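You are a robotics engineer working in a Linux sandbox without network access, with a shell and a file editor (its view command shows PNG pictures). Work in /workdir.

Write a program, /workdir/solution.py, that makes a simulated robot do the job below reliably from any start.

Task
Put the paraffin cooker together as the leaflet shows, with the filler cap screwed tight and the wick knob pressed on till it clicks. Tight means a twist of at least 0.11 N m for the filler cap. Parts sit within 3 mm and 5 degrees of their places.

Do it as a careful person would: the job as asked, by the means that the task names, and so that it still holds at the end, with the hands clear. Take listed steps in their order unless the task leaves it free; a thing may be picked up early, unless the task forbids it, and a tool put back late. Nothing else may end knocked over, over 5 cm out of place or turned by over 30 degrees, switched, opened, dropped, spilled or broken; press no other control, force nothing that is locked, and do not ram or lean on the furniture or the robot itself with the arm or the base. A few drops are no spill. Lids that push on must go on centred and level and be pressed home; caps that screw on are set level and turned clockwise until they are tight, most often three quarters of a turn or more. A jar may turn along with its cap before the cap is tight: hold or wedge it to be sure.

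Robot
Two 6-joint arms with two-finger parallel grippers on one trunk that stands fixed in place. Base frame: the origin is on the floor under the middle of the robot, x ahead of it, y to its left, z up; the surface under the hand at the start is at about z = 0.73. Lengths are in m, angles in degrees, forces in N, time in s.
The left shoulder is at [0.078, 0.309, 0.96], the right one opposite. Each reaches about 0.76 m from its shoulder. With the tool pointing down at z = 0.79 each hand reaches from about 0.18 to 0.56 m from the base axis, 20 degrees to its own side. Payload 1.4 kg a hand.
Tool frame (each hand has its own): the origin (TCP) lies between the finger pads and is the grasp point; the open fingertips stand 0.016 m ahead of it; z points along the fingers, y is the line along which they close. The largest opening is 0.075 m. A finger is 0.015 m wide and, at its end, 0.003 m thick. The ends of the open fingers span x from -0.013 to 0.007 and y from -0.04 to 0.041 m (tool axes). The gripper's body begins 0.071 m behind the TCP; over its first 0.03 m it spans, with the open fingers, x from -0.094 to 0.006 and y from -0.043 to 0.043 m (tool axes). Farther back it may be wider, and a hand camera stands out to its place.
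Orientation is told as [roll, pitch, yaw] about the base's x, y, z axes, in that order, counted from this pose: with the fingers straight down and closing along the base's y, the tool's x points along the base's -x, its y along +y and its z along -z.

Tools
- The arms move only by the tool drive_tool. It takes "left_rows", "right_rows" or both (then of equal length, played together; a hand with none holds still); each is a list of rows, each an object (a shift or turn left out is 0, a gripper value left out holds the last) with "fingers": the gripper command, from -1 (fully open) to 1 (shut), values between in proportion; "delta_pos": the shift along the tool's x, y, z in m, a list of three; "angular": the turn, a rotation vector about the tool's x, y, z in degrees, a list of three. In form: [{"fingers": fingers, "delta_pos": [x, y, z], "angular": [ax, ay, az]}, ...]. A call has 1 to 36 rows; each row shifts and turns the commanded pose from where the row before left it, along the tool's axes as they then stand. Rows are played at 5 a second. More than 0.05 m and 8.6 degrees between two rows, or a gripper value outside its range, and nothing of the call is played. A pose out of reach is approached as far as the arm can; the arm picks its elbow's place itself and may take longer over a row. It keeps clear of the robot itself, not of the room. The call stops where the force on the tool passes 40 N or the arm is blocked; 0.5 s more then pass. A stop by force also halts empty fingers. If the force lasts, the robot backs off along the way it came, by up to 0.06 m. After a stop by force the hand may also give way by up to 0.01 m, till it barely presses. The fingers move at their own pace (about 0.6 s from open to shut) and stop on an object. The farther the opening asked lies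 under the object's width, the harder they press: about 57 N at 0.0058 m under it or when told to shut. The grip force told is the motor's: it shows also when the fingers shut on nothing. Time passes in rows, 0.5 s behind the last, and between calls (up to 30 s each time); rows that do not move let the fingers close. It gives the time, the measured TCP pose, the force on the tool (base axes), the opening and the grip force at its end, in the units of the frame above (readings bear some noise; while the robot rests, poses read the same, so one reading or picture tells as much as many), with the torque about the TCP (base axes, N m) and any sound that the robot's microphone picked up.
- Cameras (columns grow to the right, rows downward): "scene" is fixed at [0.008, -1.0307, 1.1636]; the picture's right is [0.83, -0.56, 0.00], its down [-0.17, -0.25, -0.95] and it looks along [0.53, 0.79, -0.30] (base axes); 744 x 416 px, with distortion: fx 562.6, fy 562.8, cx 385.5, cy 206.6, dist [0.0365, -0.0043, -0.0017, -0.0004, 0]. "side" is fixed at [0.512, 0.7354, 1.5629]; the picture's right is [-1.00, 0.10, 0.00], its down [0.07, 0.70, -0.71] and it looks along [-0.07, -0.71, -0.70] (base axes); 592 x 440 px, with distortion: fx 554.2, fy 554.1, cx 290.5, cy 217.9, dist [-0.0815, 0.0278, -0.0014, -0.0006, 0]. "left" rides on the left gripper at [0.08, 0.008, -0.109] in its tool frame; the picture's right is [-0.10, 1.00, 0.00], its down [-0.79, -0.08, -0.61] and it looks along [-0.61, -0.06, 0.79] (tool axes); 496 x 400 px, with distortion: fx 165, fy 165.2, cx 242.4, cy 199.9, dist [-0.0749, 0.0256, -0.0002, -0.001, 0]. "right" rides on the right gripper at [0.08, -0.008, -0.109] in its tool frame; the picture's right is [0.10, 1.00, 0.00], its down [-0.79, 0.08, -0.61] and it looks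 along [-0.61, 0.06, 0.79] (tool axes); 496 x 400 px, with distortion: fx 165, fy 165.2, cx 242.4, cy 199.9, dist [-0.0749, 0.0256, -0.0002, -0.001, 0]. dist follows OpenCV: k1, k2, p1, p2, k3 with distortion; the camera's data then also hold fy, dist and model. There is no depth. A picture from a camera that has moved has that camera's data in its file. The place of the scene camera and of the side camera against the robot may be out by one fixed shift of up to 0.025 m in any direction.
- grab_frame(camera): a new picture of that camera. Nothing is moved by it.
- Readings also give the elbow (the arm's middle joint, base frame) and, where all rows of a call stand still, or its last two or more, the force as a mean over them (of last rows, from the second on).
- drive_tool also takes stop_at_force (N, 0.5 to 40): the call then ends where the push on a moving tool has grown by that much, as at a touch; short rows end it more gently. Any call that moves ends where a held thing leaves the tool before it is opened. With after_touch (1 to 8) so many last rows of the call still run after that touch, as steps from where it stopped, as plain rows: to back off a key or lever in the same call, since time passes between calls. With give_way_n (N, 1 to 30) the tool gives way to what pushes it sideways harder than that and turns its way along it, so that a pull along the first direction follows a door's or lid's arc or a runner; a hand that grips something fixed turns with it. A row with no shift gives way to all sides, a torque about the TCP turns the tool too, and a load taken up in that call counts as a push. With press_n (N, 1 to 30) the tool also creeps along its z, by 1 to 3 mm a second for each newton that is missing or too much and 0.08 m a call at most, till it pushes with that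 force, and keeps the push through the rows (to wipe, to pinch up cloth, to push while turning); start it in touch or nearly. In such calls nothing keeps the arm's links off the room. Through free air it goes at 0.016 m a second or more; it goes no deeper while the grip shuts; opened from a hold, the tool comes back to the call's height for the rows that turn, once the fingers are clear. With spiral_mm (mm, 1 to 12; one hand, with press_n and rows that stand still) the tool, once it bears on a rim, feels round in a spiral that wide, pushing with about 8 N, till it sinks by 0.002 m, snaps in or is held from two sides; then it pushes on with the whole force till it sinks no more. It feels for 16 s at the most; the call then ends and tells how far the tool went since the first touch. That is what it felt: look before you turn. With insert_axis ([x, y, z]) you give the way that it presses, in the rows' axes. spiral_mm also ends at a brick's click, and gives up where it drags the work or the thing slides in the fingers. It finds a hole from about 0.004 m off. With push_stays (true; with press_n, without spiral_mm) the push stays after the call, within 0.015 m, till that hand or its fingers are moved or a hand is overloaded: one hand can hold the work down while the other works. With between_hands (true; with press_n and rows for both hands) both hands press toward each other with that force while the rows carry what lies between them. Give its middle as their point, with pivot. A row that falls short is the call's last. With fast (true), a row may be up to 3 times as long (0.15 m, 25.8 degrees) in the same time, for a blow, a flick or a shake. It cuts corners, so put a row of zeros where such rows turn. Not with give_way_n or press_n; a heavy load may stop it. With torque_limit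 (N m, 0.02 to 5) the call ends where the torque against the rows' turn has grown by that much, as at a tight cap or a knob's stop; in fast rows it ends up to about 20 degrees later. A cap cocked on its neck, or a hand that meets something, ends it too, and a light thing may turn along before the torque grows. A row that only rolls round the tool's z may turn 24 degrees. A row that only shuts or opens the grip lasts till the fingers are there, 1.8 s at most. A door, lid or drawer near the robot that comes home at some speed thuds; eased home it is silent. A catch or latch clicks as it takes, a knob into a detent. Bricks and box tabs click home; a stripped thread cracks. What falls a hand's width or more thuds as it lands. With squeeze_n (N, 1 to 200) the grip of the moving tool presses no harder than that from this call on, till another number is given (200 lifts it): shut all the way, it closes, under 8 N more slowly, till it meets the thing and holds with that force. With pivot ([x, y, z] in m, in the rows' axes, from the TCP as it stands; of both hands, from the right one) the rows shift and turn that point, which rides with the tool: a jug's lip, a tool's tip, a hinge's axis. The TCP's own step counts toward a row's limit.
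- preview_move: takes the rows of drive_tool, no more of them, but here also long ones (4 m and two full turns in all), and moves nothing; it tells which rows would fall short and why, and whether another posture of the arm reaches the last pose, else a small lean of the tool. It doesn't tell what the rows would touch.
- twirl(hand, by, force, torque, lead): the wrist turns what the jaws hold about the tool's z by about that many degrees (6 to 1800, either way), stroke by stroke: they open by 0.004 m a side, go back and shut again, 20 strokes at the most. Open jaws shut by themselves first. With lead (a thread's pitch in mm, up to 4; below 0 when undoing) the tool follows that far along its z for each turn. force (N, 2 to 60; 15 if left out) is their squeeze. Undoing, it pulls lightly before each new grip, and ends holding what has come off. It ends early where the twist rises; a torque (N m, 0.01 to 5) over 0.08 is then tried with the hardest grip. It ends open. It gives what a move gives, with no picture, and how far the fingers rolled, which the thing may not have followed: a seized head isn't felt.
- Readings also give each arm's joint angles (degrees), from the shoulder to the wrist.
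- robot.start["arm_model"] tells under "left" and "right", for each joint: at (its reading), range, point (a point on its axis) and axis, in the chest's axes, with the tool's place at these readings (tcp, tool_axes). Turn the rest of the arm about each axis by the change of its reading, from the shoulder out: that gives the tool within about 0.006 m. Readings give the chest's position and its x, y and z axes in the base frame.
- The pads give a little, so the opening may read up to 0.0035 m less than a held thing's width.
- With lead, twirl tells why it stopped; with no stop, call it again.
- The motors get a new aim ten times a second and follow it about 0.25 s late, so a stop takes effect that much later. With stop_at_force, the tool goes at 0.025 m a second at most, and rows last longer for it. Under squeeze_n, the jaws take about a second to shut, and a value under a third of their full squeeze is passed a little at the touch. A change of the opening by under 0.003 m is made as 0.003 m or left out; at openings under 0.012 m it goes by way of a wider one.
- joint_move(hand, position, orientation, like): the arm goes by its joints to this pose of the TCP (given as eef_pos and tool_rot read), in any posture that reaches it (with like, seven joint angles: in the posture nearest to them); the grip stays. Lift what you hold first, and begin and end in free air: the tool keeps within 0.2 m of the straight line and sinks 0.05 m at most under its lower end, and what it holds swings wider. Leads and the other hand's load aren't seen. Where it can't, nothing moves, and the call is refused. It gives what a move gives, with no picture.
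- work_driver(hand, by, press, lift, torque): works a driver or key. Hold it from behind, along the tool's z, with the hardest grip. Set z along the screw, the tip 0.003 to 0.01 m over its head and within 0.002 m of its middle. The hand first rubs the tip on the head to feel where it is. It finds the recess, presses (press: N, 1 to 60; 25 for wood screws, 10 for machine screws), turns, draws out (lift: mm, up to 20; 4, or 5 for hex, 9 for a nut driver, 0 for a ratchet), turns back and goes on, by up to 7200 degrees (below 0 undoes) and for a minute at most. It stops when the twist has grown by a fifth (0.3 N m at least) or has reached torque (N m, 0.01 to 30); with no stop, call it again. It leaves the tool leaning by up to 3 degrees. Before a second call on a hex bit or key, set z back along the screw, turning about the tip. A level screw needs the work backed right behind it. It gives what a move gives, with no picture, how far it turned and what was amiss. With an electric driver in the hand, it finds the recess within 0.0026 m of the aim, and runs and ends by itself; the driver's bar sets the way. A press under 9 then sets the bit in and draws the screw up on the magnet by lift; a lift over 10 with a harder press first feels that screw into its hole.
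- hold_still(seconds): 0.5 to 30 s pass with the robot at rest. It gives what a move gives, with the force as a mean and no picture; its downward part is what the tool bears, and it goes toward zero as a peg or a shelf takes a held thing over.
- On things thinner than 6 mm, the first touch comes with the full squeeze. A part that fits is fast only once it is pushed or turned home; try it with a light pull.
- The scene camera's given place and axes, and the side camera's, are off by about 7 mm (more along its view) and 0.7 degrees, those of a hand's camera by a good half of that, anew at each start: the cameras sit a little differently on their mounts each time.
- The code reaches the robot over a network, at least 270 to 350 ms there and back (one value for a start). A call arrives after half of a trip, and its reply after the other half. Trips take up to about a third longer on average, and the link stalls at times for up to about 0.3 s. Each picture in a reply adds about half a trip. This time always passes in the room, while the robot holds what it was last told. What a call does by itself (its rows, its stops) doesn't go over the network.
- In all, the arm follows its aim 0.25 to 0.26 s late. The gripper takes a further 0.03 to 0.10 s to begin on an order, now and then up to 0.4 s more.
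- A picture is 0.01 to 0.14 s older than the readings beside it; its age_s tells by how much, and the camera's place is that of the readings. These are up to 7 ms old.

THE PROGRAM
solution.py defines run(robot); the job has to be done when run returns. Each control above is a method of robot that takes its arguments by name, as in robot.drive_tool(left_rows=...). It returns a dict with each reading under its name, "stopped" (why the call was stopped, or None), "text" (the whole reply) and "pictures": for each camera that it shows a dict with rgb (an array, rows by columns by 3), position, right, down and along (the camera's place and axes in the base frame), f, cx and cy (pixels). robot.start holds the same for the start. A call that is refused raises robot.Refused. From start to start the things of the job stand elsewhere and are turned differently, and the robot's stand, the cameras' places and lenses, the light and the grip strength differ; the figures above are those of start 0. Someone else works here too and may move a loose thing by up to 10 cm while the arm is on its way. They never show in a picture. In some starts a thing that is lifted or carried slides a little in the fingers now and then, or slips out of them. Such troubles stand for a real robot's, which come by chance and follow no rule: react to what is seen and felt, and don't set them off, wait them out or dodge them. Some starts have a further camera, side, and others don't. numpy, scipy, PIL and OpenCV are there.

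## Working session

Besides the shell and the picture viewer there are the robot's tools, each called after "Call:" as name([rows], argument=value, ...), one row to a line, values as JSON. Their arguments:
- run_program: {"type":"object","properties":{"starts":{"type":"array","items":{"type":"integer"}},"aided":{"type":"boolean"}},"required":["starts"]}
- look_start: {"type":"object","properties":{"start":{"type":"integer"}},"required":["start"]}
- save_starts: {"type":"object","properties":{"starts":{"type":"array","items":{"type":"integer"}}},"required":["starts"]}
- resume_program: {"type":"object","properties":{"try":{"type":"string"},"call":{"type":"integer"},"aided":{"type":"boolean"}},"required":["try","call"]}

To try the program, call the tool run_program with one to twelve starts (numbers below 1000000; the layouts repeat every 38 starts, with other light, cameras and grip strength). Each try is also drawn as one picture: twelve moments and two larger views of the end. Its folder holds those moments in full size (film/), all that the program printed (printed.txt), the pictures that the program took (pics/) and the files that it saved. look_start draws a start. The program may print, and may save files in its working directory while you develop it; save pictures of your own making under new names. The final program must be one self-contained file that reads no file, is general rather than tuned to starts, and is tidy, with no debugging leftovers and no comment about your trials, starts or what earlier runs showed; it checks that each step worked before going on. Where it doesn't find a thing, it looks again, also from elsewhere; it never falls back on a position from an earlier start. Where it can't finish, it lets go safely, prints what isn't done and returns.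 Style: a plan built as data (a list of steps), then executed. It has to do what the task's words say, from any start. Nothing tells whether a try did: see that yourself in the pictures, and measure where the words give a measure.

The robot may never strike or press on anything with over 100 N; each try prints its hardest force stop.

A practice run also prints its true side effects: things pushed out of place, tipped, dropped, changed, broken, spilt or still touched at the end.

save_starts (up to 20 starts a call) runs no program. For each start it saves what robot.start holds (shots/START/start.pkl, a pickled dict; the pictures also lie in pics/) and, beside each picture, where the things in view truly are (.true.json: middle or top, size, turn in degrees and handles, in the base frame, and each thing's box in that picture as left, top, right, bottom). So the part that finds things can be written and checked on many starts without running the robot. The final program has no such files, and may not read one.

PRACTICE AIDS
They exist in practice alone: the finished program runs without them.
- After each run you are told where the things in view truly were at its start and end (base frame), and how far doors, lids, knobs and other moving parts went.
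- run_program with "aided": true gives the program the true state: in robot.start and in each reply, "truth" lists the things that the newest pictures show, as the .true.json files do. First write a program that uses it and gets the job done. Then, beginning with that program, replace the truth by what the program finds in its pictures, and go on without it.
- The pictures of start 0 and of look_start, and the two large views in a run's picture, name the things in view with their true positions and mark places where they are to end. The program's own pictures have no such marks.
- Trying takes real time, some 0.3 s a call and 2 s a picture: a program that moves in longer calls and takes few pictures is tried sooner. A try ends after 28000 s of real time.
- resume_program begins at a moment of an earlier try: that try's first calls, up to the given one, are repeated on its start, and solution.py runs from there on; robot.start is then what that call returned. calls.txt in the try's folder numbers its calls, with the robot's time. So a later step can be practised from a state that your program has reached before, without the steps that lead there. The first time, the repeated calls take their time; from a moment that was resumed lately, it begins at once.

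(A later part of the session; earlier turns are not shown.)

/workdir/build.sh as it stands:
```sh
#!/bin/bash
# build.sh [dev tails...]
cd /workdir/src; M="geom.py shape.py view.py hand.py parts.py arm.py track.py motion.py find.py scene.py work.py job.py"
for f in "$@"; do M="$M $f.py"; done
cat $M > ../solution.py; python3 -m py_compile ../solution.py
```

```bash
cd /workdir; cat src/shape.py src/hand.py src/arm.py src/devlog.py src/xr.py src/x4.py; cat sec.sh ed.py
```

```text
# --------------------------------------------------------------------------- shapes

# Colour directions along which a material stands out from what lies behind it.
ANY, GREEN, RED, DARK, LIGHT, BRASS = range(6)
TINTS = np.array([[0, 0, 0], [-1.0, 0.9, 0.1], [0.7, -1.0, 0.0], [-0.58, -0.58, -0.58],
                  [0.58, 0.58, 0.58], [0.6, 0.3, -1.0]])


class Lathe:
    """A solid of revolution about an upright axis through `at`.

    The profile (r, z in mm) runs from the bottom outward, up and back in. `marks` has a letter
    for each corner: 's' is an edge where it is on the outline, 'c' is one wherever it is seen,
    '.' is none. A capital makes the outline of the face that follows an edge too, as does '|'.
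    """

    def __init__(self, profile, marks, tint=ANY, at=(0, 0)):
        self.rz = np.array(profile, float) * MM
        self.marks, self.tint = marks, tint
        self.at = np.array([at[0], at[1], 0.0]) * MM
        step = np.diff(self.rz, axis=0)
        self.normals = unit(np.c_[step[:, 1], -step[:, 0]])

    def edges(self, eye, spacing):
        """Points, tangents, outward directions and tints of the edges for an eye."""
        e, out = eye - self.at, []
        far, bearing = np.hypot(e[0], e[1]), np.arctan2(e[1], e[0])
        last = len(self.normals) - 1
        for i, ((r, z), mark) in enumerate(zip(self.rz, self.marks)):
            n0, n1 = self.normals[i - 1], self.normals[min(i, last)]
            if mark in 'sScC':
                count = int(np.clip(2 * np.pi * r / spacing, 14, 110))
                a = (np.arange(count) + 0.5) * 2 * np.pi / count
                radial = np.c_[np.cos(a), np.sin(a), 0 * a]
                dr, dz = radial @ e - r, e[2] - z
                outline = (n0[0] * dr + n0[1] * dz > 0) != (n1[0] * dr + n1[1] * dz > 0)
                keep = outline | (mark in 'cC')
                n = unit(n0 + n1)
                out.append(np.c_[self.at + radial * r + UP * z, -np.sin(a), np.cos(a), 0 * a,
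                                 radial * n[0] + UP * n[1], outline * self.tint][keep])
            if mark in 'SC|' and i <= last and abs(n1[0]) > 0.2:
                cosine = (r - n1[1] * (e[2] - z) / n1[0]) / max(far, 1e-9)
                if abs(cosine) < 0.98:
                    r1, z1 = self.rz[i + 1]
                    count = int(np.clip(np.hypot(r1 - r, z1 - z) / spacing, 2, 30))
                    t = ((np.arange(count) + 0.5) / count)[:, None]
                    for a in (bearing + np.arccos(cosine), bearing - np.arccos(cosine)):
                        radial = np.array([np.cos(a), np.sin(a), 0])
                        start, run = self.at + radial * r + UP * z, radial * (r1 - r) + UP * (z1 - z)
                        rest = np.r_[unit(run), radial * n1[0] + UP * n1[1], self.tint]
                        out.append(np.c_[start + t * run, np.tile(rest, (count, 1))])
        return out

    def first_hit(self, start, run):
        """For each ray start + t * run, the least t > 0 at which it meets the solid."""
        p = start - self.at
        (r0, z0), (dr, dz) = self.rz[:-1].T, np.diff(self.rz, axis=0).T
        dz = np.where(np.abs(dz) < 2e-5, 2e-5, dz)
        k0, k1 = dz * r0 + dr * (p[:, 2:] - z0), dr * run[:, 2:]
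        a = dz ** 2 * (run[:, :2] ** 2).sum(1)[:, None] - k1 ** 2
        b = dz ** 2 * (p[:, :2] * run[:, :2]).sum(1)[:, None] - k0 * k1
        c = dz ** 2 * (p[:, :2] ** 2).sum(1)[:, None] - k0 ** 2
        best = np.full(len(p), np.inf)
        with np.errstate(invalid='ignore', divide='ignore'):
            root = np.sqrt(b * b - a * c)
            for t in ((-b - root) / a, (-b + root) / a):
                s = (p[:, 2:] + t * run[:, 2:] - z0) / dz
                best = np.minimum(best, np.where((t > 0) & (s >= 0) & (s <= 1), t, np.inf).min(1))
        return best


class Block:
    """A convex solid, given by its corners in mm; `lines` are pairs of corners that show as edges."""

    def __init__(self, corners, lines=(), tint=ANY):
        self.corners = np.array(corners, float) * MM
        self.planes = np.unique(ConvexHull(self.corners).equations.round(7), axis=0)
        self.lines, self.tint = lines, tint

    def edges(self, eye, spacing):
        out = []
        for i, j in self.lines:
            a, b = self.corners[i], self.corners[j]
            faces = self.planes[np.abs(self.planes @ np.r_[(a + b) / 2, 1]) < 1e-5]
            facing = faces @ np.r_[eye, 1] > 0
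            if facing.any() and not facing.all():
                count = int(np.clip(np.linalg.norm(b - a) / spacing, 2, 30))
                t = ((np.arange(count) + 0.5) / count)[:, None]
                rest = np.r_[unit(b - a), unit(faces[:, :3].sum(0)), self.tint]
                out.append(np.c_[a + t * (b - a), np.tile(rest, (count, 1))])
        return out

    def first_hit(self, start, run, grow=0.0):
        height = start @ self.planes[:, :3].T + self.planes[:, 3] - grow
        slope = run @ self.planes[:, :3].T
        t = -height / np.where(np.abs(slope) < 1e-12, 1e-12, slope)
        enter = np.maximum(np.where(slope < 0, t, -np.inf).max(1), 0)
        leave = np.where(slope >= 0, t, np.inf).min(1)
        return np.where(enter < leave, enter, np.inf)


def box(low, high, turn=0.0, tint=ANY, shows=True):
    corners = np.array([(x, y, z) for x in (low[0], high[0]) for y in (low[1], high[1])
                        for z in (low[2], high[2])], float)
    lines = [(i, i | bit) for i in range(8) for bit in (1, 2, 4) if not i & bit]
    return Block(corners @ rot_z(turn).T, lines if shows else (), tint)


# --------------------------------------------------------------------------- the hand's shape

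WIDEST = 0.075
# Cuts through a finger, in mm in the tool frame: z, least x, thickness.
FINGER = np.array([(16, -11, 3), (0, -24, 6), (-20, -37, 11), (-40, -57, 19), (-59, -92, 25), (-71, -92, 25)])
FINGER_FRONT = 7
PINCH = np.array([-1.0, 0.0, 6.0]) * MM


def hand_blocks(opening):
    """Convex pieces of the gripper in the tool frame, for telling what it hides."""
    blocks = [box((-94, -45, -101), (8, 45, -60), shows=False),
              box((-80, -31, -230), (-13, 31, -101), shows=False)]
    for side in (-1, 1):
        for pair in zip(FINGER, FINGER[1:]):
            blocks.append(Block([(x, side * (opening / MM / 2 + y), z) for z, back, thick in pair
                                 for x in (back, FINGER_FRONT) for y in (0, thick)]))
    return blocks


def hand_balls(opening, camera_side):
    """Balls (x, y, z, radius) that fill the fingers, the gripper's body, the wrist and the camera."""
    balls = []
    for z in (14.5, 11, 7, 2, -4, -11, -19, -28, -38, -50, -62):
        back, thick = (np.interp(-z, -FINGER[:, 0], FINGER[:, k]) for k in (1, 2))
        r = thick / 2
        for x in np.linspace(back + r, FINGER_FRONT - r, int(np.clip((FINGER_FRONT - back) / thick, 2, 4))):
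            balls += [(x, side * (opening / MM / 2 + r), z, r) for side in (-1, 1)]
    balls += [(x, y, z, 15) for x in (-81, -56, -31, -6) for y in (-32, 0, 32) for z in (-74, -89)]
    balls += [(-46, 0, z, 37) for z in (-120, -150, -180, -210)]
    balls += [(x, 0, -122, 10) for x in (10, 30, 50)] + [(87, 8 * camera_side, -118, 17)]
    return np.array(balls, float) * MM


def finger_edges():
    """Points on the outline of the open fingers, as the hand's camera sees it."""
    heights = np.array([16.4, 8, 0, -10, -20, -30, -40])
    inner = np.c_[[-10.5, -18.3, -24.1, -30.2, -36.4, -42.6], np.full(6, 39.1), heights[:6]]
    outer = np.c_[[5.7, 5.7, 6.1, 5.9, 6.7, 6.4, 6.9], [40.8, 42.3, 43.5, 45.2, 48.3, 53.1, 56.5], heights]
    rows = []
    for side in (-1, 1):
        for line, outward in ((inner * [1, side, 1], -side), (outer * [1, side, 1], side)):
            for a, b in zip(line, line[1:]):
                rows += [np.r_[(a + t * (b - a)) * MM, unit(b - a), 0, outward, 0, DARK] for t in (0.25, 0.75)]
        rows.append(np.r_[np.array([5.7, 40 * side, 16.4]) * MM, 0, 1, 0, 0, 0, 1, DARK])
    return np.array(rows)


# --------------------------------------------------------------------------- the arms

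UPPER, FORE, LINK, NOSE, OFFSET, BEND = 0.264, 0.2523, 0.074, 0.1664, 0.044, 13.76 * DEG
DOWN = np.diag([-1.0, 1.0, -1.0])
LOWEST = np.array([-140, -80, 22, -85, -84, -113]) * DEG
HIGHEST = np.array([140, 115, 170, 85, 84, 113]) * DEG
STRETCHED = 28 * DEG  # the elbow's true angle under which the arm gets unsteady
STIFFNESS = np.array([400, 400, 220, 18, 18, 18])  # N m / rad


def attitude(yaw, lean):
    """The tool's axes, fingers closing on a level line and leaning away from the camera."""
    return rot_z(yaw) @ rot_y(-lean) @ DOWN


def tool_yaw(T):
    return np.arctan2(-T[0, 1], T[1, 1])


class Arm:
    """Kinematics of one arm, and its errors as the tracker has estimated them.

    `errors` holds the joints' offsets (6), the base's shift and turn (6), the give of four joints
    under their load (4), the camera's seat (6) and what is left over in the present pose (6).
    """

    SPREAD = np.r_[np.array([1.2, 1.2, 1.2, 2.8, 1.8, 2.3]) * DEG, 0.03, 0.015, 0.006,
                   np.array([0.7, 1.0, 1.2]) * DEG, np.array([0.1, 0.2, 0.5, 0.3]) * DEG,
                   0.0025, 0.003, 0.006, np.full(3, 0.4 * DEG), np.full(3, 0.0006), np.full(3, 0.2 * DEG)]
    SEAT, REST = slice(16, 22), slice(22, 28)

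    def __init__(self, name):
        self.name = name
        self.side = 1 if name == 'left' else -1
        self.base = np.array([0.06, 0.3 * self.side, 0.96])
        self.errors = np.zeros(28)
        self.errors[12:16] = np.array([0.03, 0.12, 0.5, 0.3]) * DEG
        self.slots = self.mount = self.reading = self.seen_at = None
        self.opening = 0.075

    def chain(self, q):
        """The tool's frame and the places of shoulder, elbow and the two wrist joints."""
        A = rot_z(q[0])
        joints = [self.base + 0.02 * A[:, 0]]
        for a, length in ((q[1], UPPER), (q[1] + q[2] - BEND, FORE), (q[1] + q[2] + q[3], LINK)):
            joints.append(joints[-1] + length * (np.sin(a) * A[:, 0] + np.cos(a) * UP))
        R = A @ rot_y(q[1] + q[2] + q[3] - np.pi) @ rot_x(q[4]) @ DOWN @ rot_z(q[5])
        return frame(joints[-1] + NOSE * R[:, 2] + OFFSET * R[:, 0], R), np.array(joints)

    def solve(self, T):
        """Joint angles for a tool frame, and their least room to a limit (below 0: out of reach)."""
        R = T[:3, :3]
        w = T[:3, 3] - NOSE * R[:, 2] - OFFSET * R[:, 0] - self.base
        bearing = np.arctan2(w[1], w[0])
        local = rot_z(-bearing) @ R
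        sway = np.arcsin(np.clip(local[1, 2], -1, 1))
        pitch = np.arctan2(local[0, 2], local[2, 2]) % (2 * np.pi)
        M = (rot_y(pitch - np.pi) @ rot_x(sway) @ DOWN).T @ local
        r, z = np.hypot(w[0], w[1]) - 0.02 - LINK * np.sin(pitch), w[2] - LINK * np.cos(pitch)
        cosine = (r * r + z * z - UPPER ** 2 - FORE ** 2) / (2 * UPPER * FORE)
        fold = np.arccos(np.clip(cosine, -1, 1))
        lift = np.arctan2(r, z) - np.arctan2(FORE * np.sin(fold), UPPER + FORE * np.cos(fold))
        q = np.array([bearing, lift, fold + BEND, pitch - lift - fold - BEND, sway, np.arctan2(M[1, 0], M[0, 0])])
        return q, self.room(q) - max(abs(cosine) - 1, 0) * 10

    @staticmethod
    def room(q):
        """The least angle to a joint's limit; near full stretch the elbow's counts for less."""
        return min(((q - LOWEST) * [1, 1, 0.3, 1, 1, 1]).min(), (HIGHEST - q).min())

    def footing(self, errors):
        return frame(self.base) @ nudge(errors[6:12]) @ frame(-self.base)

    def actual(self, reading, errors=None):
        """Where the tool truly is when it reads so."""
        e = self.errors if errors is None else errors
        q = self.solve(reading)[0]
        tool, joints = self.chain(q)
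        centres = np.r_[(joints[:-1] + joints[1:]) / 2, [joints[3], apply(tool, (-0.04, 0, -0.09))]]
        weights = -9.81 * np.array([1.5, 1.0, 0.45, 0.4, 0.7])[:, None] * UP
        across = rot_z(q[0])[:, 1]
        axes = (across, across, across, rot_z(q[0]) @ rot_y(q[1] + q[2] + q[3] - np.pi)[:, 0])
        load = np.array([np.cross(centres[j:] - joints[j], weights[j:]).sum(0) @ axes[j] for j in range(4)])
        bent = q + e[:6] + np.r_[0, e[12:16] * (load - [8.0, 5.0, 0.4, 0.0]), 0]
        return self.footing(e) @ self.chain(bent)[0] @ inverse(tool) @ reading @ nudge(e[self.REST])

    def reading_for(self, T):
        """What the tool has to read in order to be truly at T."""
        reading = T
        for _ in range(3):
            reading = reading @ inverse(self.actual(reading)) @ T
        return reading

    def posture(self, T):
        """Roughly the joint readings that put the tool truly at T, and their room to the limits."""
        q, room = self.solve(inverse(self.footing(self.errors)) @ T)
        q = q - self.errors[:6]
        if room < -5 * DEG:
            return q, room
        stretch = self.solve(T)[0][2] - STRETCHED if q[2] < 75 * DEG else np.inf
        return q, min(self.room(q), room + 5 * DEG, 0.3 * stretch)

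    def balls(self, q, load):
        """Balls that fill the forearm and `load` (given in the tool frame) at these joint readings."""
        tool, joints = self.chain(q + self.errors[:6])
        links = [joints[1], (joints[1] + joints[2]) / 2, joints[2], joints[3]]
        places = apply(self.footing(self.errors), np.r_[apply(tool, load[:, :3]), links])
        return np.c_[places, np.r_[load[:, 3], np.full(4, 0.045)]]

    @property
    def tool(self):
        return self.actual(self.reading)

    @property
    def eye(self):
        """The camera's frame in the tool's."""
        return self.mount @ nudge(self.errors[self.SEAT])


import pickle, time, sys, traceback
np.set_printoptions(precision=1, suppress=True, linewidth=200)
OUT = open('out.txt', 'w', buffering=1); SHOTS = []; CALLS = [0]; STATE = {'t': 0, 'truth': {}}; T0 = time.time()
def log(*a): print(f'[{CALLS[0]}]', *a, file=OUT)
def _wrap(cls, name, after=None, before=None):
    f = getattr(cls, name)
    def g(self, *a, **k):
        if before: before(self, *a, **k)
        r = f(self, *a, **k)
        if after: after(self, r, *a, **k)
        return r
    setattr(cls, name, g)
class Counted:
    def __init__(s, r): s._r = r; s.start = r.start; s.Refused = r.Refused; s.last = r.start
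    def __getattr__(s, n):
        f = getattr(s._r, n)
        def g(*a, **k):
            if n != 'preview_move': flush()
            CALLS[0] += 1; r = f(*a, **k); s.last = r
            if 'time' in r: STATE['t'] = r['time']
            if r.get('truth') and n == 'grab_frame': STATE['truth'] = r['truth']
            odd = [l for l in r['text'].split('\n') if not (l.startswith(('left_', 'right_', 'chest', 'time')) or 'joints allow' in l)]
            odd = [l for l in odd if not l.startswith('stops so far')]
            if odd and n != 'grab_frame': log('   SAYS', ' | '.join(odd)[:300])
            return r
        return g
def short(t): return t.name.split()[0][:5] if 'tube' in t.name else t.name.replace('leg ', 'leg').split()[-1][:5]
def _shot(self, shot, hand):
    SHOTS.append(dict(n=CALLS[0], hand=hand.name, shot=shot, fits=[], truth=STATE['truth']))
def flush(final=False):
    job = STATE.get('job')
    if job and SHOTS and 'shot' in SHOTS[-1]:
        e = SHOTS[-1]; sh = e.pop('shot'); p = sh.picture
        e.update(png=cv2.imencode('.png', p.rgb.astype('u1'))[1], focal=p.focal, centre=p.centre, dist=p.dist, told=p.told, cam=sh.camera, reading=sh.reading, opening=sh.arm.opening, eye=sh.arm.eye,
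                 things={t.name: t.world for t in job.tracker.known()}, errors=sh.arm.errors.copy())
        if e['fits'] and len(e['fits']) < 20: log('   look', e['n'], e['hand'], ' '.join(e['fits']))
def _meas(self, fit, shot, thing, slack=None):
    if SHOTS and 'shot' in SHOTS[-1] and fit.count >= 10:
        SHOTS[-1]['fits'].append(f"{short(thing)}{'~' if slack is not None else ''}:{fit.count}/{fit.quality:.2f}/{fit.surprise:.1f}")
_wrap(Scene, 'shoot', after=_shot)
_wrap(Scene, '__init__', after=lambda s, r, *a: STATE.update(job=s))
_wrap(Tracker, 'measure', after=_meas)
def rel(job, part, at=None):
    T = inverse(job.tank.world) @ part.world
    return f"{(T[:3,3]-(0 if at is None else at))/MM} tilt {T[:2,2]/DEG} yaw {heading(T)/DEG:.0f}"
def true_of(t):
    c = [x for x in STATE['truth'] if x['name'] == {'tank': 'cooker tank'}.get(t.name, 'cooker leg' if t.kind is LEG else t.name)]
    return min(c, key=lambda x: np.linalg.norm(t.place[:2] - x['centre'][:2])) if c and t.pose is not None else None
def errs(job, *things):
    o = []
    for t in things or job.tracker.known():
        x = true_of(t)
        if x: o.append(f"{short(t)}{np.round(np.r_[t.place[:2] - x['centre'][:2], t.place[2] - x['foot_top_z'][0]] / MM).astype(int).tolist()}".replace(' ', '') + (f"/{wrap(heading(t.world) / DEG - x['yaw'] - 90, 90):.0f}" if t.kind.keyed else '') + (f"T{x['tilt']}" if x['tilt'] else ''))
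    return ' '.join(o)
def feel(h): return f"lag {h.lag / MM} F {h.force} Mz {h.moment[2]:.2f} open {h.opening / MM:.1f}"
def held(h): return (rel(STATE['job'], h.held) if h.held and STATE['job'].tank.pose is not None else f'z {h.tool[2, 3] / MM - 730:.1f}') + ' ' + feel(h)
def stamp(): return f"t {STATE['t']:.0f} real {time.time() - T0:.0f}"
def arms(job): return ' | '.join(f"{h.errors[:6] / DEG} {h.errors[6:9] / MM} {h.errors[9:12] / DEG} {h.errors[16:19] / MM}" for h in job.hands)
_wrap(Scene, 'take_stock', after=lambda s, r: log('STOCK', stamp(), errs(s), 'missing', [t.name for t in s.tracker.things if t.lost], '\n   ', arms(s)))
_wrap(Scene, 'look_for', before=lambda s, t: log('LOOK FOR', t.name), after=lambda s, r, t: log('found', t.place, errs(s, t)))
_wrap(Job, 'carry_out', before=lambda s, step: log('==', step.action, step.name, stamp()))
_wrap(Handling, 'take', before=lambda s, p, w: log(' take', p.name, w.hand.name, f'lean {w.lean / DEG:.0f} yaw {w.yaw / DEG:.0f} cost {w.cost:.1f}'),
      after=lambda s, r, p, w: log(' taken', p.pose[:3, 3] / MM, feel(w.hand), errs(s, p)))
_wrap(Handling, 'set_down', before=lambda s, h, seat: log(' set_down', seat.base and seat.base.name, seat.at / MM))
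_wrap(Handling, 'let_go', before=lambda s, h, seat: log(' let_go', held(h)))
_wrap(Handling, 'rake_plan', after=lambda s, r, p, seat: log(' rake', p.name, p.place / MM, 'to', r[0] / MM, r[1].name, f'lean {np.arccos(-r[4][2, 2]) / DEG:.0f}'))
_wrap(Handling, 'rake', after=lambda s, r, p, seat: log(' raked', p.place / MM, errs(s, p)))
_wrap(Hand, 'slide', after=lambda h, r, *a, **k: STATE.get('dragging') and log('   slide', r, h.tool[:3, 3] / MM, feel(h)))
_wrap(Handling, 'bring_nearer', before=lambda s, p, seat: log(' bring_nearer', p.name))
_wrap(Hand, 'lower', after=lambda h, r, T: r or log('   lower', r, held(h)))
_wrap(Hand, 'touch_down', after=lambda h, r, *a: log('   touch', held(h)))
_wrap(Handling, 'caught_on_rim', after=lambda s, r, h, seat: log('   rim', held(h)))
def _put(s, r, part, step):
    flush(); x = true_of(part); k = true_of(s.tank)
    if x and k: log(' TRUE', part.name, np.round(rot_z(-(k['yaw'] + 90) * DEG)[:2, :2] @ np.subtract(x['centre'][:2], k['centre'][:2]) / MM), round(x['foot_top_z'][0] / MM - 730), 'tilt', x['tilt'], 'yaw', x['yaw'] - k['yaw'], errs(s, s.tank))
_wrap(Job, 'heights_seen', after=lambda s, r, *a: log('   seen', np.round(r, 2).tolist()))
_wrap(Job, 'put_in', after=_put)
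_wrap(Job, 'click', after=_put)
_wrap(Job, 'screw', after=_put)
_wrap(Hand, 'play', after=lambda h, r, *a, **k: STATE.get('twisting') and log('   twist', r, f'yaw {tool_yaw(h.tool) / DEG:.0f}', feel(h)))
_tw = Job.twist_cap
def _twist(*a):
    STATE['twisting'] = True; r = _tw(*a); STATE['twisting'] = False; return r
Job.twist_cap = staticmethod(_twist)
_print = print
def print(*a, **k):
    if 'file' not in k: log('PRINT', *a)
    _print(*a, **k)
def dump():
    flush(); pickle.dump(SHOTS, open('shots.pkl', 'wb'))
_run = run
def run(robot):
    try:
        _run(Counted(robot))
    except Exception:
        log(traceback.format_exc()); _print(traceback.format_exc()[-600:])
    log('END', stamp()); dump()
def resumed(robot, run, n, held=None):
    S = {e['n']: e for e in pickle.load(open(f'/workdir/runs/{run}/shots.pkl', 'rb')) if 'reading' in e}
    live = robot.start; robot = Counted(robot); robot.start = pickle.load(open('/workdir/shots/0/start.pkl', 'rb'))
    job = Job(robot); H = {h.name: h for h in job.hands}; e = S[n]; CALLS[0] = n
    for h in job.hands: job.tracker.reset(h.slots, np.r_[Arm.SPREAD[:22] * 0.12, Arm.SPREAD[22:]])
    for x in S.values():
        if x['n'] <= n:
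            h = H[x['hand']]; h.errors = x['errors'].copy(); h.mount = inverse(x['reading']) @ x['told']; h.seen_at = x['reading']
    r = robot._r.hold_still(seconds=0.5)
    for h in job.hands: h.note(r); h.command = h.reading
    T = {t.name: t for t in job.tracker.things}; sp = spread_of(1, .1, .05, .5)
    for name, W in e['things'].items(): job.tracker.put(T[name], None, W, sp)
    for t in job.parts:
        if t.lost or t.name == held: continue
        if t.place[2] > TABLE + 0.03: job.tracker.put(t, job.tank, inverse(job.tank.world) @ t.world, sp / 2)
        elif t.kind is LEG and t.place[2] > TABLE + 0.003: job.tracker.put(t, job.rack, inverse(job.rack.world) @ t.world, sp / 2)
    job.table = ConvexHull([W[:2, 3] for k, W in next(x for x in S.values() if len(x['things']) > 12)['things'].items() if 'leaflet' not in k and 'pack' not in k]).equations
    if held:
        hand = H[e['hand']]; p = T[held]; job.tracker.reparent(p, hand); hand.held = p; hand.grip = p.kind.grips[0]
    return job, T
def experiment(f):
    def run(robot):
        try: f(robot)
        except Exception: log(traceback.format_exc()); _print(traceback.format_exc()[-600:])
        log('END', stamp()); dump()
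    return run
def joints_told(h): return np.array(h.robot.last[h.name + '_joint angles'])
@experiment
def run(robot):
    job, T = resumed(robot, '013_start65', 80); L, R = job.hands
    STATE['dragging'] = True
    job.click(T['wick knob'], None)
#!/bin/bash
# sec.sh run from to [width] : log lines with call numbers in a range, compressed
awk -v a=$2 -v b=$3 '{n=substr($1,2)+0} n>=a && n<=b' runs/$1/out.txt | sed 's/the force on the tool changed by as much as was asked.*/FORCE/; s/; the commanded pose is now the measured one//; s/  */ /g; s/\[ /[/g' | cut -c1-${4:-170}
def sub(f,a,b):
    p=f'/workdir/src/{f}.py';s=open(p).read(); assert s.count(a)==1,(f,s.count(a),a); open(p,'w').write(s.replace(a,b))
def between_(f,a,b,new):
    p=f'/workdir/src/{f}.py';s=open(p).read(); i=s.index(a); j=s.index(b,i) if b else len(s); open(p,'w').write(s[:i]+new+s[j:])
```

```bash
cd /workdir; ./build.sh devlog; tail -5 solution.py; rm -rf src_016; cp -r src src_016
```

```text
    try:
        _run(Counted(robot))
    except Exception:
        log(traceback.format_exc()); _print(traceback.format_exc()[-600:])
    log('END', stamp()); dump()
```

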